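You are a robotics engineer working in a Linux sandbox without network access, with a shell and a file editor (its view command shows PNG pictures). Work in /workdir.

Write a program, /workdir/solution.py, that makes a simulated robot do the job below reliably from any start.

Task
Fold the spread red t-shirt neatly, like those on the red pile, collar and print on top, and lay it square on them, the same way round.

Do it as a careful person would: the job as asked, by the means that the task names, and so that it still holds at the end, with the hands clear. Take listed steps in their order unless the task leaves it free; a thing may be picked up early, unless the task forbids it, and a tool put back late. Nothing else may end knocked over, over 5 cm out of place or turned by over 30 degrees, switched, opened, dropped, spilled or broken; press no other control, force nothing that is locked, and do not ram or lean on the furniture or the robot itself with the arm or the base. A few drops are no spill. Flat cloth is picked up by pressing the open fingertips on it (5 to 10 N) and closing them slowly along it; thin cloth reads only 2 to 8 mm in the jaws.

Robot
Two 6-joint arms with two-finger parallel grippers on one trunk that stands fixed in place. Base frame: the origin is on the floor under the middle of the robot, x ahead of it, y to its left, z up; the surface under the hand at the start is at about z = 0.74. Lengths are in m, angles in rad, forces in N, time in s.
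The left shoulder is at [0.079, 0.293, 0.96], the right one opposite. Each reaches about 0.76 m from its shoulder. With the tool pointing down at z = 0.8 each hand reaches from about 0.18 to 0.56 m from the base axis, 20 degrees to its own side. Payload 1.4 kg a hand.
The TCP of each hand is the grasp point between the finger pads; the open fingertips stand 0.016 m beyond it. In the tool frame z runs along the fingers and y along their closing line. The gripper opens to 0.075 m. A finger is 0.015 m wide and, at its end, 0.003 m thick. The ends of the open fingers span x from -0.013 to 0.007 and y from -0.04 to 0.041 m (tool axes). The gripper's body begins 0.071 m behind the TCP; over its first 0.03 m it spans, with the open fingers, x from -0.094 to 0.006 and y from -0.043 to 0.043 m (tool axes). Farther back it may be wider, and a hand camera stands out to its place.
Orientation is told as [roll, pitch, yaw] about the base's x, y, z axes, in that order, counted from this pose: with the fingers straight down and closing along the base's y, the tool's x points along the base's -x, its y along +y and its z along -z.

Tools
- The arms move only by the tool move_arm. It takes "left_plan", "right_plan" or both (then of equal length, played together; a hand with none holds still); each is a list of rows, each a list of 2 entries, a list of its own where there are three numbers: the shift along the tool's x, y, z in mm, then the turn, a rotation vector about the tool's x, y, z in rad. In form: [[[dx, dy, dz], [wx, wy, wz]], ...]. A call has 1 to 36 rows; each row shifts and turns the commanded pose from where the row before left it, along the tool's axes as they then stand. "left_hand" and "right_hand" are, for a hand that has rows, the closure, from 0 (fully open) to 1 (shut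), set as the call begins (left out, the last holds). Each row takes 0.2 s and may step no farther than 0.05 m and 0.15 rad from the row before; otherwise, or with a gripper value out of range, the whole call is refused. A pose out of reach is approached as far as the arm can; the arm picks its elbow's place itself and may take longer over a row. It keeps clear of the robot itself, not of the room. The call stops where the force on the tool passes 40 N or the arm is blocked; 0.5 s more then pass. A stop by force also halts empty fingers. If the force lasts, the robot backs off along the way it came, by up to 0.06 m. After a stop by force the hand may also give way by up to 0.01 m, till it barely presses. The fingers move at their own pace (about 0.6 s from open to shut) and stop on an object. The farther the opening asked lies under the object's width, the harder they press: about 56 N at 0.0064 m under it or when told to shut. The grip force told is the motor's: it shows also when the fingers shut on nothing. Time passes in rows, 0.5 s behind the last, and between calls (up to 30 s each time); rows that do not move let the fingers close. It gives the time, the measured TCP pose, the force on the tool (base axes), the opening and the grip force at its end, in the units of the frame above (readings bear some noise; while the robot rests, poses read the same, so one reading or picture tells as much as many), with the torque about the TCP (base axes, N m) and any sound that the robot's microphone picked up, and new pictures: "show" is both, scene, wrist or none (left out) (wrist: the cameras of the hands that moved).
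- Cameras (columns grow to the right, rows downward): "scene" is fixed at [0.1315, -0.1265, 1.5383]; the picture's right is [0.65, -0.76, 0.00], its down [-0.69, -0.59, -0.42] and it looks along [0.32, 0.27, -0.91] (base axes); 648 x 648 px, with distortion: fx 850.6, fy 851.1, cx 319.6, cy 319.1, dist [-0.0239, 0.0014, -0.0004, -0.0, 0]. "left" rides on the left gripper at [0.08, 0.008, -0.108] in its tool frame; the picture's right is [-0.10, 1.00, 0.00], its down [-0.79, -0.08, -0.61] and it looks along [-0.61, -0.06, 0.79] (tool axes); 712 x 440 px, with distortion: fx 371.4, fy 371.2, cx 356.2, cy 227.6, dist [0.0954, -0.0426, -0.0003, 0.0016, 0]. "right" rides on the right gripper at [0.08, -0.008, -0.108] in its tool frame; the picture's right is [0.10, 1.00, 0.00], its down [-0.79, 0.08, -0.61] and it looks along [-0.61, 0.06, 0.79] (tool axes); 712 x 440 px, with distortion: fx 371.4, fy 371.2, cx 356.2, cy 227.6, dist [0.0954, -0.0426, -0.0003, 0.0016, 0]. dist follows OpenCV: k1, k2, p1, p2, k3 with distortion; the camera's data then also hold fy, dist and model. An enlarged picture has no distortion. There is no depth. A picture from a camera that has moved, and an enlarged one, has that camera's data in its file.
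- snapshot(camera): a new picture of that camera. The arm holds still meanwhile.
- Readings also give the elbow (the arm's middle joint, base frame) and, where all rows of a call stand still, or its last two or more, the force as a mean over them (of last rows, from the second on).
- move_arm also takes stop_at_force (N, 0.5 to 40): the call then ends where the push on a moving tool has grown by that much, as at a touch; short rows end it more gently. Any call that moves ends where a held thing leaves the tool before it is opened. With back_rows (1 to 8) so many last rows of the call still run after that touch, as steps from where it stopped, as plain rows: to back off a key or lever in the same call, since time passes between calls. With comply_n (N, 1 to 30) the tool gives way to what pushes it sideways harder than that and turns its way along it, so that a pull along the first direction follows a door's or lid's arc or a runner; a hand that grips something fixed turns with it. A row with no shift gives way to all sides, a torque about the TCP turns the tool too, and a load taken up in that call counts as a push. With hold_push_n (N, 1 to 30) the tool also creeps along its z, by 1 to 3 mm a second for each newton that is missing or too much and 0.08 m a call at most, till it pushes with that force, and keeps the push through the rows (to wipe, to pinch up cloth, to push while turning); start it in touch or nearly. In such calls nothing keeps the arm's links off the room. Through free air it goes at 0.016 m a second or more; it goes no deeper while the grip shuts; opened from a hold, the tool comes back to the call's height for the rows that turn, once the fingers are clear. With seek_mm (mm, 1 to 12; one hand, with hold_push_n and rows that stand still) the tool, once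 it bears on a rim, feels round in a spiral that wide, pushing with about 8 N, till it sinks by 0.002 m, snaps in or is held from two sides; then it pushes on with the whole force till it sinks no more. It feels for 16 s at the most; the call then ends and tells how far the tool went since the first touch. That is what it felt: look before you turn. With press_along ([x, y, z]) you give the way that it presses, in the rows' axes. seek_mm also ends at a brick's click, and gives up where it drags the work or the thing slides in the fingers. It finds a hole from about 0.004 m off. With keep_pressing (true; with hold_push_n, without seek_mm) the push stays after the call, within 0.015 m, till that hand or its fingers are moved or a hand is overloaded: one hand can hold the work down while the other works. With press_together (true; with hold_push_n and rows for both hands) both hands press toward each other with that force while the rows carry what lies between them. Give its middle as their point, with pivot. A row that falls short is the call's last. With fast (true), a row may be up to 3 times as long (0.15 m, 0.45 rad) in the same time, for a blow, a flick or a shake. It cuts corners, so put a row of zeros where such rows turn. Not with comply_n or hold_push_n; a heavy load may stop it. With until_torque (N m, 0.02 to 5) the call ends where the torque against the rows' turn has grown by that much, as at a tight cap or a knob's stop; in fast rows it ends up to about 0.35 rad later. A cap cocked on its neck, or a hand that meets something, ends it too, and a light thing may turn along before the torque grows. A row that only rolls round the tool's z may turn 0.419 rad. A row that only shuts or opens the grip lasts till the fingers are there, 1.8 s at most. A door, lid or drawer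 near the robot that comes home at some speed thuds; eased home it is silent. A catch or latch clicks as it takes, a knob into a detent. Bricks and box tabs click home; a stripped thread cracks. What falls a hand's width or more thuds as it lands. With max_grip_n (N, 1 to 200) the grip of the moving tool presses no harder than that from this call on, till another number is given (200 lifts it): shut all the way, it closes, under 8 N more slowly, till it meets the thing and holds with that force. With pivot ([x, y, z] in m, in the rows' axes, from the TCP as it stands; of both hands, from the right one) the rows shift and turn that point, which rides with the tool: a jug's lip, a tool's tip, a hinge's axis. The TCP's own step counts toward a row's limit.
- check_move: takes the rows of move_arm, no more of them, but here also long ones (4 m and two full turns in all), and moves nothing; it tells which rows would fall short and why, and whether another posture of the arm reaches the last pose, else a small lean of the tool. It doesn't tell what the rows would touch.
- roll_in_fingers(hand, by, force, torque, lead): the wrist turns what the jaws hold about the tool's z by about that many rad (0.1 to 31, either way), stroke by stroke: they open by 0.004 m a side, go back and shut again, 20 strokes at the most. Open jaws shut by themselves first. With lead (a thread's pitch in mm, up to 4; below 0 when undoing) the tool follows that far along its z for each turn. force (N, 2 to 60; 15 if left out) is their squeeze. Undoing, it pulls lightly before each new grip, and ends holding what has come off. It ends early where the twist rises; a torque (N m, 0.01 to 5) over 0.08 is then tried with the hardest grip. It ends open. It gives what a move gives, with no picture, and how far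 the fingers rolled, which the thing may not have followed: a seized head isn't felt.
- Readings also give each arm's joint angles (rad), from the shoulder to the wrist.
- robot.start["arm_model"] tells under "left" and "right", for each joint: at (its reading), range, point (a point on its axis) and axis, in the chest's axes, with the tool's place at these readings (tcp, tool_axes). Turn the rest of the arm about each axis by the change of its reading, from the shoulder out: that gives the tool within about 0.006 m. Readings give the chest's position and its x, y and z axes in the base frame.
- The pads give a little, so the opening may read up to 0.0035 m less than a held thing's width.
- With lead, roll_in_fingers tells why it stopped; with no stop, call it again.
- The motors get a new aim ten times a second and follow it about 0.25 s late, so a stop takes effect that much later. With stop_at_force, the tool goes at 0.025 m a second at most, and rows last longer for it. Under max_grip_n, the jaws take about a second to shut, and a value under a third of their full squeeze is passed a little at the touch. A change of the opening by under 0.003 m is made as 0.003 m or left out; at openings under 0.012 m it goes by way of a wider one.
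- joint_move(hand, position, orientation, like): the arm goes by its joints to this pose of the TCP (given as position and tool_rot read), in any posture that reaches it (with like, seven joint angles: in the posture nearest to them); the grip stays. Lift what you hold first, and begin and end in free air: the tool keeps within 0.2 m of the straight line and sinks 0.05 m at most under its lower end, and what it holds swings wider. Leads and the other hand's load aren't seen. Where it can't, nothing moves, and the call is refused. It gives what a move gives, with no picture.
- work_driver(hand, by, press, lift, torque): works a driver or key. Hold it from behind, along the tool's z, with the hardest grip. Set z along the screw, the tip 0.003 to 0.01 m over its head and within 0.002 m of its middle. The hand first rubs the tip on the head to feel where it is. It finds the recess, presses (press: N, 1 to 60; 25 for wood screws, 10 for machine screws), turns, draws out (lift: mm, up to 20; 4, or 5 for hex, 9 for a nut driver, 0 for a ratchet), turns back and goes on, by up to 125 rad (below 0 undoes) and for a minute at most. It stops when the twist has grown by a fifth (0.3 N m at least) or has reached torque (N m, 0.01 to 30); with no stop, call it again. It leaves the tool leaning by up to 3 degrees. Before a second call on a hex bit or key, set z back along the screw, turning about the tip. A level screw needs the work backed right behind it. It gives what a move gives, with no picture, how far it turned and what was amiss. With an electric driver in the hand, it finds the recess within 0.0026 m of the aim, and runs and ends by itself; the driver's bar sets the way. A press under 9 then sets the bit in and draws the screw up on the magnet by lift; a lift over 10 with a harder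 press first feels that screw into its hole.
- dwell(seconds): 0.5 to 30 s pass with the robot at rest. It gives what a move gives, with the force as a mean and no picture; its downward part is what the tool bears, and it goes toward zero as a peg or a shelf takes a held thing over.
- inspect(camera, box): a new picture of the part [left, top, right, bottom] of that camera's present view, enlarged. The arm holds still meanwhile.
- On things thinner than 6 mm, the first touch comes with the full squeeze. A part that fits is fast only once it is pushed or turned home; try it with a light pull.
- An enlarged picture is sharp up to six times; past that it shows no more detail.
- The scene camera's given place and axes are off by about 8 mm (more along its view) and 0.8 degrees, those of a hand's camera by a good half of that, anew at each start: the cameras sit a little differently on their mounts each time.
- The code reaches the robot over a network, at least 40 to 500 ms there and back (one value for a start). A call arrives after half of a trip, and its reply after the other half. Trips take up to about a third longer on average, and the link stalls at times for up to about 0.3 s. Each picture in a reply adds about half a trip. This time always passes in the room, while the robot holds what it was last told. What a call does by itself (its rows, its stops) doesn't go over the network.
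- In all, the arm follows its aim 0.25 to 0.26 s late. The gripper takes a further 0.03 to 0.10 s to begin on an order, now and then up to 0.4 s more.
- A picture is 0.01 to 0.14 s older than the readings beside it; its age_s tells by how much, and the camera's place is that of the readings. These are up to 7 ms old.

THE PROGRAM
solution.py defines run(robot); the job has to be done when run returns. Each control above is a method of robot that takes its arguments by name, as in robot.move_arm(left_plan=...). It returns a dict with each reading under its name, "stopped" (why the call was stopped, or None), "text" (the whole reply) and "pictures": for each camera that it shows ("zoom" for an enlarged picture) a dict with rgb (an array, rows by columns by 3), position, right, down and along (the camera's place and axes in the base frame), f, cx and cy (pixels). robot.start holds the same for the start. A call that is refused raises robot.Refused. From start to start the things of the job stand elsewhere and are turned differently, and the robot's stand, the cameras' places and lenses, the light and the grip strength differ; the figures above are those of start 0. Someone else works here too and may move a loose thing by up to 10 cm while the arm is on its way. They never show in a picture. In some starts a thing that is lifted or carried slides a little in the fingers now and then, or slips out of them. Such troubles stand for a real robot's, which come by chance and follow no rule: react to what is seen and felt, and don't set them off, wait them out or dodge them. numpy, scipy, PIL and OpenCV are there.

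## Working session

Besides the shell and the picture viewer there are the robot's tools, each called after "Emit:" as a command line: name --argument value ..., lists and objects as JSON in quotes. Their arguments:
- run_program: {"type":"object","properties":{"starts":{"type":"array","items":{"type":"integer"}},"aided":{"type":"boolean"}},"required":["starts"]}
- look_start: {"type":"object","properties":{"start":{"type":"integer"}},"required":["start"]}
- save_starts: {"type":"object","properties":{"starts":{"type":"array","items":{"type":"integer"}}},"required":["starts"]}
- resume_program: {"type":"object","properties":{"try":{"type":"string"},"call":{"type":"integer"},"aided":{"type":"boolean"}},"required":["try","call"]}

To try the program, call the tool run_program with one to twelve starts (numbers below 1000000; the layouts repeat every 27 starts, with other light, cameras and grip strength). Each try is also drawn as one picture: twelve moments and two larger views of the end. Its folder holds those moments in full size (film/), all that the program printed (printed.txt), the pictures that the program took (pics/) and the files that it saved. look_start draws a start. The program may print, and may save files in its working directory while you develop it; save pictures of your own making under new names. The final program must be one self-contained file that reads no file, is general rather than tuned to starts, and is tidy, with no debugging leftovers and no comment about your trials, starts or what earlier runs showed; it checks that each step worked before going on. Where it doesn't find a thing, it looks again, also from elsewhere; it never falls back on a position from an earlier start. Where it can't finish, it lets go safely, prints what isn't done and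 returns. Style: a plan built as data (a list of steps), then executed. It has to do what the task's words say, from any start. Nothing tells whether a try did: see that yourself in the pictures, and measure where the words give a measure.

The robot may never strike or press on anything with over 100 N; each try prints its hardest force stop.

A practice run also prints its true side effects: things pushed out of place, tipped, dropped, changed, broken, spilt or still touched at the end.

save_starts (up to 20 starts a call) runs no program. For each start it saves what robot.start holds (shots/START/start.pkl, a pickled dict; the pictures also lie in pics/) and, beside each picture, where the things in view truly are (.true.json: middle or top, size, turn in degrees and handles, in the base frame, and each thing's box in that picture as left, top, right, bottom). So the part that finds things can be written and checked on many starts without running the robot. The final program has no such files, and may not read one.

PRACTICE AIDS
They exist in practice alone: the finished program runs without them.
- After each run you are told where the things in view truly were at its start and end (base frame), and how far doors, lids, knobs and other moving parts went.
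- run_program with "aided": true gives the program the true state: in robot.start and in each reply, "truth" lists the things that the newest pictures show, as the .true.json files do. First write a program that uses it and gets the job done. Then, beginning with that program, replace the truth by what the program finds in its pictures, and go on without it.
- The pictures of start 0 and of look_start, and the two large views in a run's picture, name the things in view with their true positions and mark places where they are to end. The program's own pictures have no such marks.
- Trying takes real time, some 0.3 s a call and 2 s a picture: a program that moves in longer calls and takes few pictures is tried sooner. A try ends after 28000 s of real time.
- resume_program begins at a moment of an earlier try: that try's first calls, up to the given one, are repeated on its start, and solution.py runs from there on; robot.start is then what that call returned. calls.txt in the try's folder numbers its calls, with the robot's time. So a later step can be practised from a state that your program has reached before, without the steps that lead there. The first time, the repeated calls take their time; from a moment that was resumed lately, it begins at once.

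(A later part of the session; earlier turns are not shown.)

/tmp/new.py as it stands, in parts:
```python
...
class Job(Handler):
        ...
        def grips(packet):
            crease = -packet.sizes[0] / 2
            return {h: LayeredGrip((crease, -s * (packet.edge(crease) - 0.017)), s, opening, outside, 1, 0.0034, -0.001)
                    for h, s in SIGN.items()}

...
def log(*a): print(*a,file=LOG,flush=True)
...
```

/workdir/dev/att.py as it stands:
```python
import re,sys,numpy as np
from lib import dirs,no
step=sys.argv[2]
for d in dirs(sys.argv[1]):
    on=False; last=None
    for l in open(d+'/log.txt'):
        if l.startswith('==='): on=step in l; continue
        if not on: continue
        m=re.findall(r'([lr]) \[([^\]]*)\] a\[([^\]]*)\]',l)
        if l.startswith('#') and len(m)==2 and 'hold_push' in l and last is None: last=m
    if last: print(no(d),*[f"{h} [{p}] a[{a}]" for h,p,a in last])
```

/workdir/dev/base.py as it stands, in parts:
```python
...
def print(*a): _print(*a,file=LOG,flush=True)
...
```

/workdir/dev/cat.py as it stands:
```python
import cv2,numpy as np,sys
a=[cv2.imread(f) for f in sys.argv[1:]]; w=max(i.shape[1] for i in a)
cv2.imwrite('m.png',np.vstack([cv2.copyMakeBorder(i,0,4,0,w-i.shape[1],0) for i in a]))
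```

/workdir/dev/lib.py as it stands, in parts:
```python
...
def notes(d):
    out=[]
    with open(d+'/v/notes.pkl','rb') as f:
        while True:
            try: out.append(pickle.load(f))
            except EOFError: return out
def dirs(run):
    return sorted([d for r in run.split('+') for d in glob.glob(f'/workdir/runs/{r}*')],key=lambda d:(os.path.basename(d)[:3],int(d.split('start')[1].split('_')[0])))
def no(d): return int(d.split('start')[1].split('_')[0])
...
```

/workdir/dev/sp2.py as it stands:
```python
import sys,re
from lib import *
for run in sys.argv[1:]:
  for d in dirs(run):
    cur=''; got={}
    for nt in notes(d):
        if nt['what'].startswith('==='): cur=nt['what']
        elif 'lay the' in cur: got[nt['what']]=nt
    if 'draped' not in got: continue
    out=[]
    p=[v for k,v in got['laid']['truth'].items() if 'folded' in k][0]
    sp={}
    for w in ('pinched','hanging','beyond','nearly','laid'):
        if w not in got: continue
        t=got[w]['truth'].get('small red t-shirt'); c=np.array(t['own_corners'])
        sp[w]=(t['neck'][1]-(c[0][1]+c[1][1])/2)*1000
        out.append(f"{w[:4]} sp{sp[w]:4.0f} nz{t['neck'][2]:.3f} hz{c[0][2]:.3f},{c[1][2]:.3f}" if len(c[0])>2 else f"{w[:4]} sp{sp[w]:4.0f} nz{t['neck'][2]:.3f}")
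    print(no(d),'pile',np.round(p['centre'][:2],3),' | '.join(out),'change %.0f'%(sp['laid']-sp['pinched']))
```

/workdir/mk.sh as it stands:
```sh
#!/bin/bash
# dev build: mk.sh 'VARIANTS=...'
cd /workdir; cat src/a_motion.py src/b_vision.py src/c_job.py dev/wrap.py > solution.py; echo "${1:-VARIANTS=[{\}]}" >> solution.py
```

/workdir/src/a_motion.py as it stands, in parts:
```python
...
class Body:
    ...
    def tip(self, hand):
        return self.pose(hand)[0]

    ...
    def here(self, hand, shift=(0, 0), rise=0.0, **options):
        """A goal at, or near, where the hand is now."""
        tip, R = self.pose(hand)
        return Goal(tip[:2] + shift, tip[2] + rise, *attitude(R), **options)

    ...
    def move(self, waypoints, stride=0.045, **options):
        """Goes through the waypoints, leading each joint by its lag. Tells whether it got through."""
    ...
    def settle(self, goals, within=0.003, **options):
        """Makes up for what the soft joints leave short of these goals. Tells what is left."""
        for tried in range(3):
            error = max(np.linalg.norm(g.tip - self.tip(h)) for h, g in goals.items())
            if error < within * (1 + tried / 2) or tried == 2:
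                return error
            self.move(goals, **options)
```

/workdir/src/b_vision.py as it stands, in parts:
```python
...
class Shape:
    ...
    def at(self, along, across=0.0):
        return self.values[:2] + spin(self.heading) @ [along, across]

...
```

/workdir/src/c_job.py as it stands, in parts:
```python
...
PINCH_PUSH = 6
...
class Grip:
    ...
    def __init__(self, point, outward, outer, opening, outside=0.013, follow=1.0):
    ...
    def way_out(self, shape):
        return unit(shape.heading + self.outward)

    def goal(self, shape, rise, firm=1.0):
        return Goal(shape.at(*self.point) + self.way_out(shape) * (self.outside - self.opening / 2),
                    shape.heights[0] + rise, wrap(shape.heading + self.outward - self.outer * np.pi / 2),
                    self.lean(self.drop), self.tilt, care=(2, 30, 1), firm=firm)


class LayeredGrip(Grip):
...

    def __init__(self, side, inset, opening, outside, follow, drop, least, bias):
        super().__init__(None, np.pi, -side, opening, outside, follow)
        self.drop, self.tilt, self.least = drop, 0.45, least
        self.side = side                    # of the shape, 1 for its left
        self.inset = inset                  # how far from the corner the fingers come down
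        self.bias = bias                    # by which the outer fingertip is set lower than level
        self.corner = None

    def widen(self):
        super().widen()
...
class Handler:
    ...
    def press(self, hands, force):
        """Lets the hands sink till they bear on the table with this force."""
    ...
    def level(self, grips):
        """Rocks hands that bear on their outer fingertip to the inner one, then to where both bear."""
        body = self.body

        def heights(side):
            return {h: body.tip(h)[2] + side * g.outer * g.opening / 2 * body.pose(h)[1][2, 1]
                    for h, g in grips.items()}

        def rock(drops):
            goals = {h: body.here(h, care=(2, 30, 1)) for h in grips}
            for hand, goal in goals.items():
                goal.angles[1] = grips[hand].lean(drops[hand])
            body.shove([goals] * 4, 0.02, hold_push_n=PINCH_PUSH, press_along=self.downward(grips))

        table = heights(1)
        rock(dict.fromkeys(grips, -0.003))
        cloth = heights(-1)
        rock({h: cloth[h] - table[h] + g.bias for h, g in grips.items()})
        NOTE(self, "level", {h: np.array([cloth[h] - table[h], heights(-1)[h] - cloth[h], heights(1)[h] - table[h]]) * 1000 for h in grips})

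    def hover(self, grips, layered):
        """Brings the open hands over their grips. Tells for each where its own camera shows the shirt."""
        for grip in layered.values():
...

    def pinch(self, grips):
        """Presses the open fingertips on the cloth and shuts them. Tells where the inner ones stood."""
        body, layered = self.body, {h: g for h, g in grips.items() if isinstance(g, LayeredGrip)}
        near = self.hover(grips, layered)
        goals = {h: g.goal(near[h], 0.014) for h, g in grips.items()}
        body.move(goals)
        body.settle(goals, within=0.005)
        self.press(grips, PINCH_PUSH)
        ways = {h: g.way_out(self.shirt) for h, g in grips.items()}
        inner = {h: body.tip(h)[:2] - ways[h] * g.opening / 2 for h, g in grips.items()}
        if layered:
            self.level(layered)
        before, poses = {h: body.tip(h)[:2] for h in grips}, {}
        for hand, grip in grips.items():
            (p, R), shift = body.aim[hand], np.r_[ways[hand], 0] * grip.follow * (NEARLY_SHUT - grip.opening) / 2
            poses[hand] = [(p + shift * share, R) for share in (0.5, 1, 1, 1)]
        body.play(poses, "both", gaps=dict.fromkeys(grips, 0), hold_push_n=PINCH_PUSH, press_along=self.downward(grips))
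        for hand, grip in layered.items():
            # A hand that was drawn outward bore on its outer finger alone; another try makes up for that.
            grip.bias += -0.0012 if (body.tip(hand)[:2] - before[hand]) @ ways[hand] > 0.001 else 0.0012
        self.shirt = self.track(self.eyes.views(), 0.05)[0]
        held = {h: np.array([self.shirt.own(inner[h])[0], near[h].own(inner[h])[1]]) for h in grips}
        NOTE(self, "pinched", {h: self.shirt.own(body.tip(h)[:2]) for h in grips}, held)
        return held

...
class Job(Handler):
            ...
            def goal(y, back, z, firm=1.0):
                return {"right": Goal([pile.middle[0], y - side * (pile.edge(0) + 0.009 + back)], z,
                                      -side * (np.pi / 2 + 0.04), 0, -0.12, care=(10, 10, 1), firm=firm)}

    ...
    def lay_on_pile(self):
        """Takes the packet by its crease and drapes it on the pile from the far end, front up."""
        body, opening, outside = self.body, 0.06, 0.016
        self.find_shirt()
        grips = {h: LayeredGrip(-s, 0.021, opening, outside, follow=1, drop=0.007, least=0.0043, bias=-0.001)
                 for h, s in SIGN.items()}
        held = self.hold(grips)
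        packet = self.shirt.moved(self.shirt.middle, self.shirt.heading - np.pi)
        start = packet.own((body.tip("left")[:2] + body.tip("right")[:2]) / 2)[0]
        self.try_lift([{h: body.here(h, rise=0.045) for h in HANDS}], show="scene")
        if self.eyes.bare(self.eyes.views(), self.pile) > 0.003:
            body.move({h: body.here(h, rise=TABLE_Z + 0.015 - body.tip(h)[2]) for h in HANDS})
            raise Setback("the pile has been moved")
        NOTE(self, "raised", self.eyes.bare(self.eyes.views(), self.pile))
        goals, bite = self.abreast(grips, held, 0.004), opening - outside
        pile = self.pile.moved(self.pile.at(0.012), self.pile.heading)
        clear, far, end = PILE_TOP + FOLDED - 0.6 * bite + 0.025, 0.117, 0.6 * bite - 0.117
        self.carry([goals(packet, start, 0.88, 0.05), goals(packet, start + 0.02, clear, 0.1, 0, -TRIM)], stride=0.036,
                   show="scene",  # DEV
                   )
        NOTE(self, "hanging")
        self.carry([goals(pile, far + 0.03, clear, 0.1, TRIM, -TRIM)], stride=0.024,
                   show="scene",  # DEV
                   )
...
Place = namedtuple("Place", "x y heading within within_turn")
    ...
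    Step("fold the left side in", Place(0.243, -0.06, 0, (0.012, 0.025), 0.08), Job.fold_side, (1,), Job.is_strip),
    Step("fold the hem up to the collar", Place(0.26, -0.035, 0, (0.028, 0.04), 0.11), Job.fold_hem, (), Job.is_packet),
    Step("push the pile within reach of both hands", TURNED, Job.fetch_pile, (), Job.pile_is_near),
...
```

View /workdir/dev/m.png

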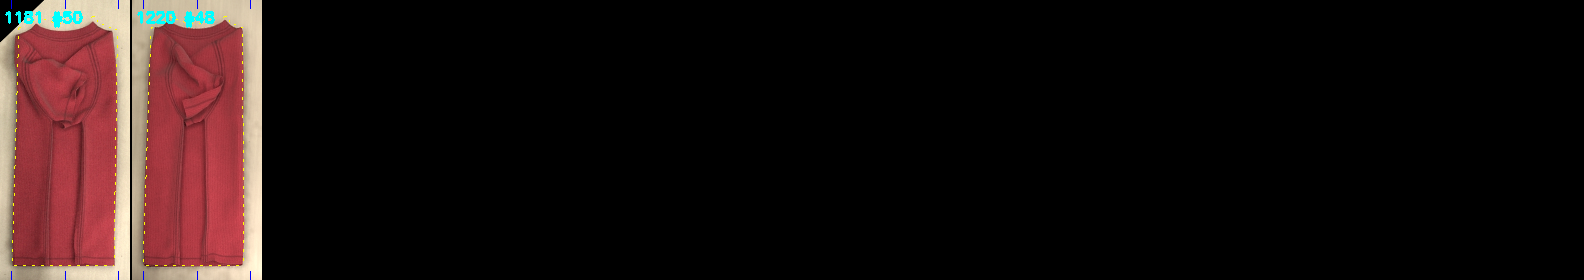

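```bash
cd /workdir; cp src/c_job.py dev/old_job_040.py; python3 - <<'EOF'
p='src/c_job.py'; s=open(p).read()
def rep(a,b):
    global s
    assert s.count(a)==1,(a,s.count(a)); s=s.replace(a,b)
rep("def __init__(self, side, inset, opening, outside, follow, drop, least, bias):","def __init__(self, side, inset, opening, outside, follow, drop, least, bias, stack=-np.inf):")
rep("""        self.corner = None

""","""        self.stack = stack                  # how high the inner fingertip stands when it is on all layers
        self.corner = None

""")
rep('''"""Rocks hands that bear on their outer fingertip to the inner one, then to where both bear."""''',
    '''"""Rocks hands that bear on their outer fingertip to the inner one, then to where both bear.
        Tells for each how thick the cloth is there."""''')
rep("""for h in grips})

    def hover""","""for h in grips})
        return {h: cloth[h] - table[h] for h in grips}

    def hover""")
rep('''    def pinch(self, grips):
        """Presses the open fingertips on the cloth and shuts them. Tells where the inner ones stood."""
        body, layered = self.body, {h: g for h, g in grips.items() if isinstance(g, LayeredGrip)}
        near = self.hover(grips, layered)
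        goals = {h: g.goal(near[h], 0.014) for h, g in grips.items()}
        body.move(goals)
        body.settle(goals, within=0.005)
        self.press(grips, PINCH_PUSH)
        ways = {h: g.way_out(self.shirt) for h, g in grips.items()}
        inner = {h: body.tip(h)[:2] - ways[h] * g.opening / 2 for h, g in grips.items()}
        if layered:
            self.level(layered)
''','''    def touch_down(self, grips, layered):
        """Presses the open fingertips on the cloth, and farther in if one has missed some of its layers.
        Tells where each hand's camera showed the shirt, and where its inner fingertip stands."""
        body = self.body
        for last in (False, True):
            near = self.hover(grips, layered)
            goals = {h: g.goal(near[h], 0.014) for h, g in grips.items()}
            body.move(goals)
            body.settle(goals, within=0.005)
            self.press(grips, PINCH_PUSH)
            inner = {h: body.tip(h)[:2] - g.way_out(self.shirt) * g.opening / 2 for h, g in grips.items()}
            felt = self.level(layered) if layered else {}
            thin = [g for h, g in layered.items() if felt[h] < g.stack]
            if last or not thin:
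                return near, inner
            for grip in thin:
                grip.inset += 0.008
            body.move({h: body.here(h, rise=0.04) for h in grips})

    def pinch(self, grips):
        """Shuts the fingertips along the cloth. Tells at which points of the shape the inner ones stood."""
        body, layered = self.body, {h: g for h, g in grips.items() if isinstance(g, LayeredGrip)}
        near, inner = self.touch_down(grips, layered)
        ways = {h: g.way_out(self.shirt) for h, g in grips.items()}
''')
rep("least=0.0043, bias=-0.001)","least=0.0043, bias=-0.001, stack=0.003)")
rep("self.pile.at(0.012)","self.pile.at(0.015)")
rep("Place(0.26, -0.035, 0, (0.028, 0.04), 0.11)","Place(0.267, -0.045, 0, (0.016, 0.04), 0.11)")
open(p,'w').write(s)
EOF
./mk.sh; OMP_NUM_THREADS=1 timeout 300 python3 dev/mock2.py 0 2>&1 | grep -E "Not|Could|Error|start|cpu|File|MOCK|miss|level" | uniq | cut -c1-200; grep -h "\* level" runs/03[89]*/log.txt runs/040*/log.txt | sed 's/array//g' | awk 'NR%2==0' | cut -c1-110 | head -40
```

```text
== start 0
  * level {'left': array([0.959, 1.979, 1.979]), 'right': array([0.87 , 1.928, 1.929])} shirt [ 0.267 -0.045  0.     0.1    0.1    0.1    0.1  ]
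  * level {'left': array([2.18 , 2.099, 3.102]), 'right': array([2.027, 2.008, 3.014])} shirt [0.33  0.14  3.142 0.245 0.205 0.   ]
  * level {'left': array([2.165, 2.087, 3.089]), 'right': array([2.038, 2.016, 3.02 ])} shirt [0.33  0.14  3.142 0.245 0.205 0.   ]
  * level {'left': array([2.034, 2.622, 2.425]), 'right': array([2.002, 2.608, 2.41 ])} shirt [0.33  0.14  3.142 0.245 0.205 0.   ]
  * level {'left': array([2.156, 2.682, 2.485]), 'right': array([2.372, 2.791, 2.597])} shirt [0.33  0.14  3.142 0.245 0.205 0.   ]
  * level {'left': array([2.146, 3.239, 1.824]), 'right': array([2.276, 3.257, 1.873])} shirt [0.33  0.14  3.142 0.245 0.205 0.   ]
  * level {'left': array([2.176, 3.292, 1.896]), 'right': array([2.017, 3.206, 1.814])} shirt [0.33  0.14  3.142 0.245 0.205 0.   ]
cpu 11.1 sim 360
  * level {'left': ([5.807, 0.777, 2.553]), 'right': ([5.364, 0.713, 2.99 ])} shirt [0.326 0.14  3.17  0.236 0
  * level {'left': ([5.446, 0.192, 1.763]), 'right': ([4.984, 0.489, 2.967])} shirt [ 0.327  0.137  3.164  0.2
  * level {'left': ([3.8  , 0.513, 2.169]), 'right': ([5.39 , 0.837, 3.07 ])} shirt [ 0.325  0.136  3.127  0.2
  * level {'left': ([6.639, 0.423, 2.485]), 'right': ([ 4.43 , -0.171,  1.95 ])} shirt [0.318 0.142 3.197 0.24
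  * level {'left': ([5.342, 1.02 , 2.79 ]), 'right': ([5.247, 1.038, 3.095])} shirt [0.327 0.137 3.161 0.239 0
  * level {'left': ([6.599, 0.571, 2.279]), 'right': ([6.245, 0.528, 2.481])} shirt [ 0.316  0.142  3.206  0.2
  * level {'left': ([3.085, 0.755, 2.814]), 'right': ([4.068, 0.618, 2.939])} shirt [ 0.327  0.142  3.163  0.2
  * level {'left': ([5.644, 0.907, 2.844]), 'right': ([ 5.794, -0.189,  1.996])} shirt [0.324 0.139 3.165 0.23
  * level {'left': ([5.236, 0.09 , 2.174]), 'right': ([4.882, 0.822, 3.002])} shirt [0.315 0.139 3.193 0.232 0
  * level {'left': ([4.592, 0.49 , 2.009]), 'right': ([6.017, 1.181, 3.269])} shirt [ 0.339  0.135  3.178  0.2
  * level {'left': ([ 2.548, -0.004,  0.17 ]), 'right': ([2.099, 0.167, 0.487])} shirt [ 0.241 -0.053  0.052  
  * level {'left': ([2.286, 0.007, 0.63 ]), 'right': ([ 0.917, -0.312,  0.041])} shirt [ 0.237 -0.048  0.02   
  * level {'left': ([ 1.55 , -0.074,  0.336]), 'right': ([1.679, 0.234, 0.376])} shirt [ 0.236 -0.049  0.024  
  * level {'left': ([ 1.091, -0.315, -0.228]), 'right': ([1.537, 0.426, 0.691])} shirt [ 0.241 -0.049  0.045  
  * level {'left': ([ 1.835, -0.026,  0.142]), 'right': ([1.167, 0.191, 0.331])} shirt [ 0.24  -0.047  0.002  
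  * level {'left': ([ 1.434, -0.107,  0.673]), 'right': ([0.205, 0.566, 0.761])} shirt [ 0.239 -0.054  0.067  
  * level {'left': ([2.947, 0.297, 0.716]), 'right': ([1.036, 0.768, 1.309])} shirt [ 0.247 -0.057  0.076  0.1
  * level {'left': ([ 2.628, -0.551, -0.271]), 'right': ([1.478, 0.481, 0.713])} shirt [ 0.234 -0.05   0.061  
  * level {'left': ([-0.134, -0.027,  0.618]), 'right': ([1.814, 0.424, 0.306])} shirt [ 0.242 -0.046  0.022  
  * level {'left': ([2.439, 0.38 , 0.624]), 'right': ([1.829, 0.229, 0.527])} shirt [ 0.241 -0.055  0.059  0.1
  * level {'left': ([1.675, 0.193, 0.75 ]), 'right': ([1.99 , 0.555, 0.707])} shirt [ 0.241 -0.043  0.021  0.1
  * level {'left': ([2.057, 0.425, 0.579]), 'right': ([1.375, 0.011, 0.347])} shirt [ 0.244 -0.06   0.062  0.1
  * level {'left': ([ 2.488, -0.124,  0.196]), 'right': ([1.555, 0.378, 0.833])} shirt [ 0.241 -0.05   0.036  
  * level {'left': ([0.82 , 0.392, 0.265]), 'right': ([ 0.219, -0.468,  0.004])} shirt [ 0.239 -0.054  0.047  
  * level {'left': ([ 1.269, -0.303,  0.121]), 'right': ([ 1.045,  0.036, -0.202])} shirt [ 0.239 -0.05   0.04
  * level {'left': ([1.649, 0.427, 0.713]), 'right': ([0.396, 0.095, 0.31 ])} shirt [ 0.239 -0.058  0.066  0.1
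  * level {'left': ([0.421, 0.622, 0.578]), 'right': ([1.826, 0.017, 0.275])} shirt [ 0.258 -0.043  0.046  0.1
  * level {'left': ([ 0.644, -0.085,  0.468]), 'right': ([ 1.533, -0.053,  0.189])} shirt [ 0.241 -0.045  0.01
  * level {'left': ([0.974, 0.277, 0.531]), 'right': ([0.424, 0.539, 0.923])} shirt [ 0.238 -0.051  0.034  0.1
  * level {'left': ([1.539, 1.009, 1.303]), 'right': ([ 2.264, -0.019,  0.701])} shirt [ 0.235 -0.048  0.026  
  * level {'left': ([2.41 , 0.285, 0.38 ]), 'right': ([2.081, 0.409, 1.289])} shirt [ 0.238 -0.027 -0.042  0.0
  * level {'left': ([ 1.521, -0.224,  0.472]), 'right': ([1.997, 0.433, 0.553])} shirt [ 0.238 -0.051  0.031  
  * level {'left': ([2.907, 0.096, 0.2  ]), 'right': ([ 1.926, -0.013,  0.587])} shirt [ 0.235 -0.047  0.033  
  * level {'left': ([0.859, 0.509, 1.041]), 'right': ([1.671, 0.133, 0.668])} shirt [ 0.24  -0.048  0.02   0.1
  * level {'left': ([0.718, 0.083, 0.557]), 'right': ([1.117, 0.913, 1.659])} shirt [ 0.238 -0.043  0.027  0.1
  * level {'left': ([2.182, 0.136, 0.517]), 'right': ([1.729, 0.351, 0.432])} shirt [ 0.24  -0.049  0.032  0.1
```

```bash
cd /workdir; sed -i 's/stack=0.003)/stack=0.0033)/' src/c_job.py; ./mk.sh; cd dev; cat > sp4.py <<'EOF'
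import sys,re
from lib import *
np.set_printoptions(precision=2,suppress=True,linewidth=220)
rows=[]
for run in sys.argv[1:]:
  R=[]
  for d in dirs(run):
    cur=''; got={}
    for nt in notes(d):
        if nt['what'].startswith('==='): cur=nt['what']
        elif 'lay the' in cur: got[nt['what']]=nt
    if 'draped' not in got: continue
    def sp(w):
        t=got[w]['truth']['small red t-shirt']; c=np.array(t['own_corners']); return (t['neck'][1]-(c[0][1]+c[1][1])/2)*1000
    txt=open(d+'/log.txt').read(); lv=re.findall(r"\* level \{'left': array\(\[([^\]]*)\]\), 'right': array\(\[([^\]]*)\]",txt)[-1]
    L,Rr=[np.array(x.split(','),float) for x in lv]
    k=txt.rfind('* pinched'); line=txt[:k].strip().split('\n'); line=[l for l in line if l.startswith('#')][-1]; gp=[float(x)*1000 for x in re.findall(r' g([\d.]+)',line)]
    t=got['laid']['truth']; p=[v for k,v in t.items() if 'folded' in k][0]; t=t['small red t-shirt']; c=np.array(t['own_corners'])
    extra=(t['neck'][0]-(c[0][0]+c[1][0])/2)*1000
    R.append([no(d),sp('laid')-sp('pinched'),L[2],Rr[2],*gp,extra,(t['neck'][0]-p['centre'][0])*1000])
  R=np.array(R); R[:,1]-=np.median(R[:,1]); rows.append(R)
R=np.vstack(rows); R=R[np.argsort(abs(R[:,1]))]; print(np.round(R,1))
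y=np.clip(R[:,1],-25,25)
print([round(np.corrcoef(x,y)[0,1],2) for x in (R[:,2],R[:,3],R[:,2]-R[:,3],R[:,4]-R[:,5])],[round(np.corrcoef(x,abs(y))[0,1],2) for x in (R[:,2],R[:,3],R[:,4],R[:,5],R[:,6],R[:,7])])
print('neck x vs',[round(np.corrcoef(x,R[:,7])[0,1],2) for x in (R[:,2]+R[:,3],R[:,4]+R[:,5])])
EOF
python3 sp4.py 038 039 040
```

```text
[[1201.     0.5    2.8    2.     7.3    5.   -10.5  106. ]
 [1202.    -0.5    2.2    3.     5.5    7.     0.5  100. ]
 [1197.     0.5    2.5    2.     6.8    4.7  -10.5   97. ]
 [1217.     1.2    2.2    1.6    7.1    6.8   -1.   108. ]
 [1208.    -1.2    1.3    2.8    5.5    4.9   -3.   108. ]
 [1216.     1.3    2.6    3.     5.1    6.1   -0.5  111. ]
 [1210.     1.7    2.9    3.2    5.6    6.    15.   107. ]
 [1204.     2.     2.8    2.1    7.1    5.     7.5  113. ]
 [1213.    -3.2    2.2    3.5    7.     7.4    8.   108. ]
 [1224.     4.     1.9    2.4    6.8    6.8   -3.   107. ]
 [1221.    -4.     2.8    2.6    8.2    7.     2.5  107. ]
 [1225.    -4.     2.5    2.6    6.7    7.    -9.5  112. ]
 [1206.     4.3    1.6    2.8    4.6    8.7   -2.   119. ]
 [1227.     5.     1.8    2.4    7.7    6.6  -14.    99. ]
 [1209.    -5.2    2.4    3.2    6.5    8.6   -8.    98. ]
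 [1218.     6.     2.3    2.8    7.2    7.6   -7.5  110. ]
 [1199.     6.     2.3    2.5    6.3    6.3    4.5  110. ]
 [1207.    -6.2    1.8    1.6    6.3    8.4  -10.5  104. ]
 [1219.     6.5    2.5    1.7    7.     7.7   -6.5  106. ]
 [1222.    -6.5    2.5    3.9    6.5    6.5   -5.5  105. ]
 [1195.     6.5    1.8    3.     5.4    5.8  -17.    97. ]
 [1212.     6.7    1.9    1.6    6.1    7.1   10.   110. ]
 [1211.    -6.8    2.9    3.5    7.8    5.8    1.5  110. ]
 [1194.    -8.     2.6    3.     8.1    6.5   -0.5  116. ]
 [1223.     8.     2.7    3.3    8.6    7.2  -12.   103. ]
 [1205.     8.     2.3    1.9    5.4    5.1   -3.   104. ]
 [1196.    -9.     2.2    3.1    5.8    5.4    2.5  110. ]
 [1203.    -9.     1.9    2.2    5.3    7.6   -8.5  108. ]
 [1228.   -12.     2.8    2.5    7.5    7.5   -1.   119. ]
 [1215.    15.3    2.7    2.7    7.9    6.    -2.5  111. ]
 [1220.   -21.     1.4    1.9    7.8    6.4    4.   117. ]
 [1200.   -24.     2.8    2.9    4.7    5.5   -1.5  106. ]
 [1214.   -28.2    1.4    2.8    5.6    5.2   -2.5  115. ]
 [1229.   -32.     2.4    0.9    7.     6.5   -6.   100. ]
 [1198.   -34.     2.8    3.1    3.8    5.5    3.   107. ]
 [1226.    53.     2.8    2.2    7.7    6.6   13.5  116. ]]
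[np.float64(0.11), np.float64(-0.03), np.float64(0.09), np.float64(0.13)] [np.float64(0.03), np.float64(-0.13), np.float64(-0.09), np.float64(-0.14), np.float64(0.17), np.float64(0.24)]
neck x vs [np.float64(0.03), np.float64(0.11)]
```

Emit:
run_program --starts '[1230,1231,1232,1233,1234,1235,1236,1237,1238,1239,1240,1241]' --aided true

```text
start 1230: the program ran to its end; ended at 278 s after 112 calls; force stops 0; side effects: none; picture: runs/041_start1230/film.png
truly, at the start (base frame, m): small red t-shirt middle [0.493, 0.04, 0.742], its own corners (two of the hem, then the upper outer ends) [[0.231, -0.139, 0.742], [0.236, 0.226, 0.743], [0.624, 0.312, 0.743], [0.616, -0.237, 0.743]], the middle of its top edge [0.717, 0.036, 0.742], 100% lying open; folded red t-shirt middle [0.332, -0.461, 0.771], turned -89.0 degrees; folded red t-shirt middle [0.329, -0.458, 0.75], turned -91.0 degrees
truly, at the end (base frame, m): small red t-shirt middle [0.332, -0.458, 0.794], its own corners (two of the hem, then the upper outer ends) [[0.453, -0.405, 0.789], [0.451, -0.535, 0.788], [0.366, -0.42, 0.791], [0.371, -0.5, 0.799]], the middle of its top edge [0.453, -0.469, 0.788], 27% lying open; folded red t-shirt middle [0.332, -0.46, 0.75], turned -91.0 degrees

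start 1231: the program ran to its end; ended at 281 s after 116 calls; force stops 0; side effects: none; picture: runs/041_start1231/film.png
truly, at the start (base frame, m): small red t-shirt middle [0.449, 0.035, 0.742], its own corners (two of the hem, then the upper outer ends) [[0.199, -0.161, 0.742], [0.18, 0.203, 0.743], [0.561, 0.316, 0.743], [0.59, -0.232, 0.743]], the middle of its top edge [0.673, 0.047, 0.742], 100% lying open; folded red t-shirt middle [0.332, -0.461, 0.771], turned -89.0 degrees; folded red t-shirt middle [0.329, -0.458, 0.75], turned -91.0 degrees
truly, at the end (base frame, m): small red t-shirt middle [0.337, -0.463, 0.795], its own corners (two of the hem, then the upper outer ends) [[0.455, -0.413, 0.79], [0.459, -0.512, 0.786], [0.361, -0.424, 0.793], [0.349, -0.511, 0.804]], the middle of its top edge [0.456, -0.48, 0.788], 27% lying open; folded red t-shirt middle [0.337, -0.461, 0.771], turned -89.0 degrees; folded red t-shirt middle [0.334, -0.461, 0.75], turned -90.0 degrees

start 1232: the program ran to its end; ended at 310 s after 117 calls; force stops 0; side effects: none; picture: runs/041_start1232/film.png
truly, at the start (base frame, m): small red t-shirt middle [0.492, 0.136, 0.742], its own corners (two of the hem, then the upper outer ends) [[0.241, -0.058, 0.742], [0.224, 0.306, 0.743], [0.606, 0.416, 0.743], [0.632, -0.132, 0.743]], the middle of its top edge [0.716, 0.147, 0.742], 100% lying open; folded red t-shirt middle [0.332, -0.361, 0.771], turned -89.0 degrees; folded red t-shirt middle [0.329, -0.358, 0.75], turned -91.0 degrees
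truly, at the end (base frame, m): small red t-shirt middle [0.336, -0.369, 0.793], its own corners (two of the hem, then the upper outer ends) [[0.464, -0.288, 0.79], [0.454, -0.45, 0.785], [0.361, -0.335, 0.788], [0.369, -0.419, 0.803]], the middle of its top edge [0.454, -0.38, 0.788], 29% lying open; folded red t-shirt middle [0.34, -0.36, 0.771], turned -90.0 degrees; folded red t-shirt middle [0.336, -0.361, 0.75], turned -91.0 degrees

start 1233: the program ran to its end; ended at 292 s after 118 calls; force stops 0; side effects: none; picture: runs/041_start1233/film.png
truly, at the start (base frame, m): small red t-shirt middle [0.497, 0.03, 0.742], its own corners (two of the hem, then the upper outer ends) [[0.27, -0.191, 0.742], [0.211, 0.169, 0.743], [0.578, 0.321, 0.743], [0.666, -0.22, 0.743]], the middle of its top edge [0.718, 0.066, 0.742], 100% lying open; folded red t-shirt middle [0.332, -0.461, 0.771], turned -89.0 degrees; folded red t-shirt middle [0.329, -0.458, 0.75], turned -91.0 degrees
truly, at the end (base frame, m): small red t-shirt middle [0.338, -0.467, 0.793], its own corners (two of the hem, then the upper outer ends) [[0.473, -0.421, 0.79], [0.463, -0.53, 0.786], [0.357, -0.4, 0.79], [0.338, -0.533, 0.799]], the middle of its top edge [0.455, -0.488, 0.79], 27% lying open; folded red t-shirt middle [0.349, -0.461, 0.771], turned -91.0 degrees; folded red t-shirt middle [0.345, -0.463, 0.75], turned -92.0 degrees

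start 1234: the program ran to its end; ended at 295 s after 120 calls; force stops 0; side effects: none; picture: runs/041_start1234/film.png
truly, at the start (base frame, m): small red t-shirt middle [0.462, 0.013, 0.742], its own corners (two of the hem, then the upper outer ends) [[0.178, -0.128, 0.742], [0.233, 0.233, 0.743], [0.629, 0.266, 0.743], [0.546, -0.277, 0.743]], the middle of its top edge [0.683, -0.02, 0.742], 100% lying open; folded red t-shirt middle [0.332, -0.461, 0.771], turned -89.0 degrees; folded red t-shirt middle [0.329, -0.458, 0.75], turned -91.0 degrees
truly, at the end (base frame, m): small red t-shirt middle [0.334, -0.463, 0.794], its own corners (two of the hem, then the upper outer ends) [[0.46, -0.425, 0.789], [0.454, -0.515, 0.793], [0.341, -0.411, 0.793], [0.357, -0.51, 0.797]], the middle of its top edge [0.453, -0.471, 0.79], 27% lying open; folded red t-shirt middle [0.335, -0.463, 0.75], turned -92.0 degrees

start 1235: the program ran to its end; ended at 311 s after 120 calls; force stops 0; side effects: none; picture: runs/041_start1235/film.png
truly, at the start (base frame, m): small red t-shirt middle [0.491, 0.088, 0.742], its own corners (two of the hem, then the upper outer ends) [[0.25, -0.118, 0.742], [0.215, 0.245, 0.743], [0.592, 0.373, 0.743], [0.643, -0.174, 0.743]], the middle of its top edge [0.714, 0.109, 0.742], 100% lying open; folded red t-shirt middle [0.382, -0.411, 0.771], turned -89.0 degrees; folded red t-shirt middle [0.379, -0.408, 0.75], turned -91.0 degrees
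truly, at the end (base frame, m): small red t-shirt middle [0.391, -0.406, 0.793], its own corners (two of the hem, then the upper outer ends) [[0.503, -0.344, 0.786], [0.492, -0.489, 0.789], [0.43, -0.356, 0.791], [0.426, -0.469, 0.804]], the middle of its top edge [0.511, -0.424, 0.779], 28% lying open; folded red t-shirt middle [0.39, -0.405, 0.771], turned -91.0 degrees; folded red t-shirt middle [0.386, -0.406, 0.75], turned -92.0 degrees

start 1236: the program ran to its end; ended at 283 s after 118 calls; force stops 0; side effects: none; picture: runs/041_start1236/film.png
truly, at the start (base frame, m): small red t-shirt middle [0.464, -0.013, 0.742], its own corners (two of the hem, then the upper outer ends) [[0.21, -0.203, 0.742], [0.199, 0.162, 0.743], [0.583, 0.265, 0.743], [0.599, -0.284, 0.743]], the middle of its top edge [0.688, -0.006, 0.742], 100% lying open; folded red t-shirt middle [0.332, -0.461, 0.771], turned -89.0 degrees
truly, at the end (base frame, m): small red t-shirt middle [0.339, -0.455, 0.794], its own corners (two of the hem, then the upper outer ends) [[0.466, -0.394, 0.791], [0.457, -0.545, 0.79], [0.348, -0.399, 0.795], [0.368, -0.495, 0.792]], the middle of its top edge [0.457, -0.449, 0.789], 27% lying open

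start 1237: the program ran to its end; ended at 362 s after 127 calls; force stops 0; side effects: none; picture: runs/041_start1237/film.png
truly, at the start (base frame, m): small red t-shirt middle [0.46, -0.077, 0.742], its own corners (two of the hem, then the upper outer ends) [[0.165, -0.196, 0.742], [0.248, 0.159, 0.743], [0.646, 0.161, 0.743], [0.521, -0.373, 0.743]], the middle of its top edge [0.678, -0.128, 0.742], 100% lying open; folded red t-shirt middle [0.332, -0.561, 0.771], turned -89.0 degrees; folded red t-shirt middle [0.329, -0.558, 0.75], turned -91.0 degrees
truly, at the end (base frame, m): small red t-shirt middle [0.342, -0.55, 0.795], its own corners (two of the hem, then the upper outer ends) [[0.459, -0.486, 0.79], [0.46, -0.623, 0.788], [0.363, -0.506, 0.794], [0.369, -0.584, 0.808]], the middle of its top edge [0.463, -0.559, 0.783], 28% lying open; folded red t-shirt middle [0.347, -0.55, 0.771], turned -88.0 degrees; folded red t-shirt middle [0.344, -0.551, 0.75], turned -91.0 degrees

start 1238: the program ran to its end; ended at 268 s after 112 calls; force stops 0; side effects: none; picture: runs/041_start1238/film.png
truly, at the start (base frame, m): small red t-shirt middle [0.485, 0.035, 0.742], its own corners (two of the hem, then the upper outer ends) [[0.217, -0.134, 0.742], [0.235, 0.23, 0.743], [0.625, 0.303, 0.743], [0.598, -0.245, 0.743]], the middle of its top edge [0.709, 0.024, 0.742], 100% lying open; folded red t-shirt middle [0.332, -0.461, 0.771], turned -89.0 degrees; folded red t-shirt middle [0.329, -0.458, 0.75], turned -91.0 degrees
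truly, at the end (base frame, m): small red t-shirt middle [0.344, -0.461, 0.796], its own corners (two of the hem, then the upper outer ends) [[0.476, -0.414, 0.784], [0.454, -0.547, 0.806], [0.36, -0.411, 0.79], [0.36, -0.503, 0.8]], the middle of its top edge [0.457, -0.469, 0.796], 25% lying open; folded red t-shirt middle [0.359, -0.465, 0.771], turned -91.0 degrees; folded red t-shirt middle [0.355, -0.466, 0.75], turned -92.0 degrees

start 1239: the program ran to its end; ended at 332 s after 131 calls; force stops 0; side effects: none; picture: runs/041_start1239/film.png
truly, at the start (base frame, m): small red t-shirt middle [0.529, -0.121, 0.742], its own corners (two of the hem, then the upper outer ends) [[0.284, -0.323, 0.742], [0.256, 0.041, 0.743], [0.634, 0.163, 0.743], [0.677, -0.384, 0.743]], the middle of its top edge [0.752, -0.103, 0.742], 100% lying open
truly, at the end (base frame, m): small red t-shirt middle [0.382, -0.559, 0.794], its own corners (two of the hem, then the upper outer ends) [[0.507, -0.516, 0.79], [0.498, -0.64, 0.787], [0.428, -0.513, 0.791], [0.394, -0.6, 0.796]], the middle of its top edge [0.5, -0.558, 0.789], 26% lying open; folded red t-shirt middle [0.392, -0.556, 0.771], turned -90.0 degrees; folded red t-shirt middle [0.388, -0.559, 0.75], turned -92.0 degrees

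start 1240: the program ran to its end; ended at 296 s after 119 calls; force stops 0; side effects: none; picture: runs/041_start1240/film.png
truly, at the start (base frame, m): small red t-shirt middle [0.488, -0.076, 0.742], its own corners (two of the hem, then the upper outer ends) [[0.233, -0.265, 0.742], [0.223, 0.099, 0.743], [0.607, 0.202, 0.743], [0.622, -0.347, 0.743]], the middle of its top edge [0.712, -0.07, 0.742], 100% lying open; folded red t-shirt middle [0.332, -0.561, 0.771], turned -89.0 degrees; folded red t-shirt middle [0.329, -0.558, 0.75], turned -91.0 degrees
truly, at the end (base frame, m): small red t-shirt middle [0.331, -0.563, 0.792], its own corners (two of the hem, then the upper outer ends) [[0.464, -0.499, 0.79], [0.463, -0.632, 0.787], [0.36, -0.519, 0.793], [0.345, -0.604, 0.799]], the middle of its top edge [0.442, -0.577, 0.788], 28% lying open; folded red t-shirt middle [0.34, -0.555, 0.771], turned -90.0 degrees; folded red t-shirt middle [0.338, -0.558, 0.75], turned -91.0 degrees

start 1241: the program ran to its end; ended at 304 s after 119 calls; force stops 0; side effects: none; picture: runs/041_start1241/film.png
truly, at the start (base frame, m): small red t-shirt middle [0.463, 0.093, 0.742], its own corners (two of the hem, then the upper outer ends) [[0.197, -0.081, 0.742], [0.21, 0.283, 0.743], [0.599, 0.363, 0.743], [0.581, -0.186, 0.743]], the middle of its top edge [0.687, 0.085, 0.742], 100% lying open; folded red t-shirt middle [0.332, -0.411, 0.771], turned -89.0 degrees; folded red t-shirt middle [0.329, -0.408, 0.75], turned -91.0 degrees
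truly, at the end (base frame, m): small red t-shirt middle [0.341, -0.407, 0.794], its own corners (two of the hem, then the upper outer ends) [[0.482, -0.346, 0.788], [0.454, -0.494, 0.787], [0.362, -0.369, 0.79], [0.352, -0.44, 0.804]], the middle of its top edge [0.455, -0.421, 0.79], 27% lying open; folded red t-shirt middle [0.353, -0.406, 0.771], turned -90.0 degrees
```

```bash
cd /workdir/dev; python3 sp2.py 041 | cut -c1-210; grep -hE "setback|Could|Not done" ../runs/041*/log.txt ../runs/041*/printed.txt | head; python3 dstat.py 041 | grep laid | cut -c1-250; python3 att.py 041 'fold the hem'; BARE=1 python3 stage.py 041 'lay the' look first 12 0.0025 -0.15,0.16,-0.137,0.137; cp m.png m1.png; BARE=1 python3 stage.py 041 'lay the shirt' laid last 4 0.001 -0.17,0.17,-0.165,0.165; cp m.png m2.png; python3 cat.py m1.png m2.png
```

```text
1230 pile [ 0.334 -0.125] pinc sp  -7 nz0.742 hz0.742,0.742 | hang sp   2 nz0.806 hz0.805,0.795 | beyo sp   3 nz0.815 hz0.808,0.807 | near sp  -2 nz0.779 hz0.772,0.775 | laid sp   1 nz0.788 hz0.789,0.789 change
1231 pile [ 0.332 -0.131] pinc sp  -1 nz0.742 hz0.742,0.742 | hang sp -10 nz0.804 hz0.800,0.789 | beyo sp  -9 nz0.810 hz0.800,0.798 | near sp -16 nz0.775 hz0.766,0.768 | laid sp -17 nz0.789 hz0.790,0.786 change
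1232 pile [ 0.337 -0.135] pinc sp  -5 nz0.742 hz0.742,0.742 | hang sp  -8 nz0.810 hz0.802,0.795 | beyo sp -14 nz0.818 hz0.800,0.808 | near sp -12 nz0.768 hz0.756,0.760 | laid sp -11 nz0.788 hz0.790,0.785 change
1233 pile [ 0.337 -0.131] pinc sp  -9 nz0.742 hz0.742,0.742 | hang sp -11 nz0.819 hz0.801,0.795 | beyo sp -11 nz0.825 hz0.801,0.804 | near sp -16 nz0.787 hz0.764,0.776 | laid sp -13 nz0.790 hz0.790,0.787 change
1234 pile [ 0.338 -0.135] pinc sp  -3 nz0.742 hz0.742,0.742 | hang sp   1 nz0.819 hz0.802,0.805 | beyo sp   2 nz0.821 hz0.800,0.812 | near sp  -2 nz0.776 hz0.764,0.778 | laid sp  -1 nz0.790 hz0.789,0.793 change
1235 pile [ 0.388 -0.136] pinc sp -19 nz0.742 hz0.745,0.742 | hang sp -10 nz0.801 hz0.818,0.798 | beyo sp -13 nz0.805 hz0.814,0.807 | near sp  -7 nz0.764 hz0.771,0.776 | laid sp  -7 nz0.780 hz0.786,0.789 change
1236 pile [ 0.335 -0.13 ] pinc sp   5 nz0.742 hz0.742,0.742 | hang sp  13 nz0.816 hz0.804,0.795 | beyo sp   9 nz0.821 hz0.802,0.807 | near sp  19 nz0.790 hz0.784,0.781 | laid sp  22 nz0.791 hz0.794,0.791 change
1237 pile [ 0.337 -0.129] pinc sp  15 nz0.742 hz0.742,0.742 | hang sp  -1 nz0.807 hz0.811,0.797 | beyo sp  -7 nz0.813 hz0.808,0.809 | near sp  -2 nz0.771 hz0.772,0.774 | laid sp  -5 nz0.783 hz0.790,0.789 change
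1238 pile [ 0.336 -0.13 ] pinc sp   2 nz0.742 hz0.742,0.742 | hang sp   6 nz0.820 hz0.810,0.791 | beyo sp   5 nz0.825 hz0.806,0.804 | near sp   8 nz0.788 hz0.774,0.788 | laid sp  11 nz0.797 hz0.784,0.806 change
1239 pile [ 0.384 -0.131] pinc sp  -5 nz0.742 hz0.742,0.742 | hang sp  10 nz0.817 hz0.807,0.796 | beyo sp  13 nz0.824 hz0.810,0.804 | near sp  22 nz0.777 hz0.766,0.777 | laid sp  20 nz0.789 hz0.790,0.788 change
1240 pile [ 0.344 -0.134] pinc sp -11 nz0.742 hz0.742,0.742 | hang sp -16 nz0.823 hz0.800,0.792 | beyo sp -13 nz0.829 hz0.799,0.800 | near sp -15 nz0.779 hz0.763,0.763 | laid sp -12 nz0.788 hz0.790,0.788 change
1241 pile [ 0.334 -0.126] pinc sp  14 nz0.742 hz0.742,0.742 | hang sp   3 nz0.819 hz0.801,0.801 | beyo sp  -7 nz0.825 hz0.795,0.814 | near sp  -6 nz0.782 hz0.762,0.779 | laid sp  -2 nz0.790 hz0.788,0.788 change
      laid neck [118, -9] mid [-3, 1] corners [[109, -101], [109, 104], [-104, 101], [-115, -93]] top 0.818 est [-9, -1]
      laid neck [119, -21] mid [0, -2] corners [[-108, -92], [110, -102], [108, 111], [-107, 91]] top 0.816 est [-11, 3]
      laid neck [114, -19] mid [-4, -8] corners [[103, -118], [114, 110], [-110, 88], [-117, -99]] top 0.813 est [-9, 0]
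      laid neck [106, -27] mid [-12, -7] corners [[94, -108], [115, 96], [-107, 97], [-118, -95]] top 0.816 est [-11, -3]
      laid neck [115, -9] mid [-4, -1] corners [[107, -103], [122, 88], [-105, 99], [-112, -94]] top 0.814 est [-9, 2]
      laid neck [119, -16] mid [-1, 0] corners [[-113, -90], [113, -103], [97, 122], [-111, 86]] top 0.816 est [-13, 4]
      laid neck [109, 9] mid [-8, 1] corners [[-111, -98], [104, -97], [113, 95], [-108, 97]] top 0.816 est [-10, 1]
      laid neck [116, -11] mid [-5, 0] corners [[-112, -98], [111, -93], [108, 113], [-108, 101]] top 0.819 est [-12, -3]
      laid neck [99, -3] mid [-15, 4] corners [[-118, -91], [94, -85], [95, 109], [-109, 95]] top 0.821 est [-12, -1]
      laid neck [107, 2] mid [-10, 0] corners [[-113, -90], [97, -99], [113, 98], [-112, 98]] top 0.823 est [-8, -1]
      laid neck [102, -12] mid [-8, -2] corners [[-114, -100], [116, -108], [117, 118], [-112, 96]] top 0.814 est [-10, -3]
      laid neck [102, -14] mid [-12, -1] corners [[96, -95], [120, 99], [-101, 108], [-126, -90]] top 0.819 est [-12, -6]
1230 l [0.273 0.044 0.742] a[-1.52  0.11  0.45] r [ 0.278 -0.126  0.747] a[ 1.63 -0.11  0.45]
1231 l [0.274 0.033 0.745] a[-1.51  0.12  0.45] r [ 0.278 -0.128  0.746] a[ 1.63 -0.11  0.45]
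1232 l [0.269 0.039 0.746] a[-1.51  0.11  0.45] r [ 0.277 -0.14   0.742] a[ 1.63 -0.11  0.45]
1233 l [0.27  0.044 0.743] a[-1.52  0.12  0.45] r [ 0.278 -0.128  0.744] a[ 1.63 -0.11  0.44]
1234 l [0.268 0.034 0.744] a[-1.51  0.11  0.45] r [ 0.276 -0.131  0.743] a[ 1.63 -0.11  0.45]
1235 l [0.27  0.037 0.745] a[-1.52  0.12  0.45] r [ 0.283 -0.127  0.745] a[ 1.62 -0.1   0.45]
1236 l [0.269 0.041 0.744] a[-1.5   0.11  0.45] r [ 0.277 -0.135  0.745] a[ 1.64 -0.11  0.45]
1237 l [0.278 0.045 0.745] a[-1.53  0.11  0.45] r [ 0.28  -0.134  0.746] a[ 1.61 -0.11  0.45]
1238 l [0.274 0.035 0.749] a[-1.5   0.12  0.45] r [ 0.29  -0.124  0.743] a[ 1.64 -0.12  0.45]
1239 l [0.272 0.056 0.743] a[-1.54  0.11  0.44] r [ 0.272 -0.116  0.745] a[ 1.61 -0.11  0.45]
1240 l [0.269 0.046 0.744] a[-1.52  0.11  0.44] r [ 0.277 -0.133  0.742] a[ 1.61 -0.11  0.46]
1241 l [0.273 0.034 0.749] a[-1.52  0.12  0.45] r [ 0.285 -0.136  0.745] a[ 1.63 -0.12  0.45]
```

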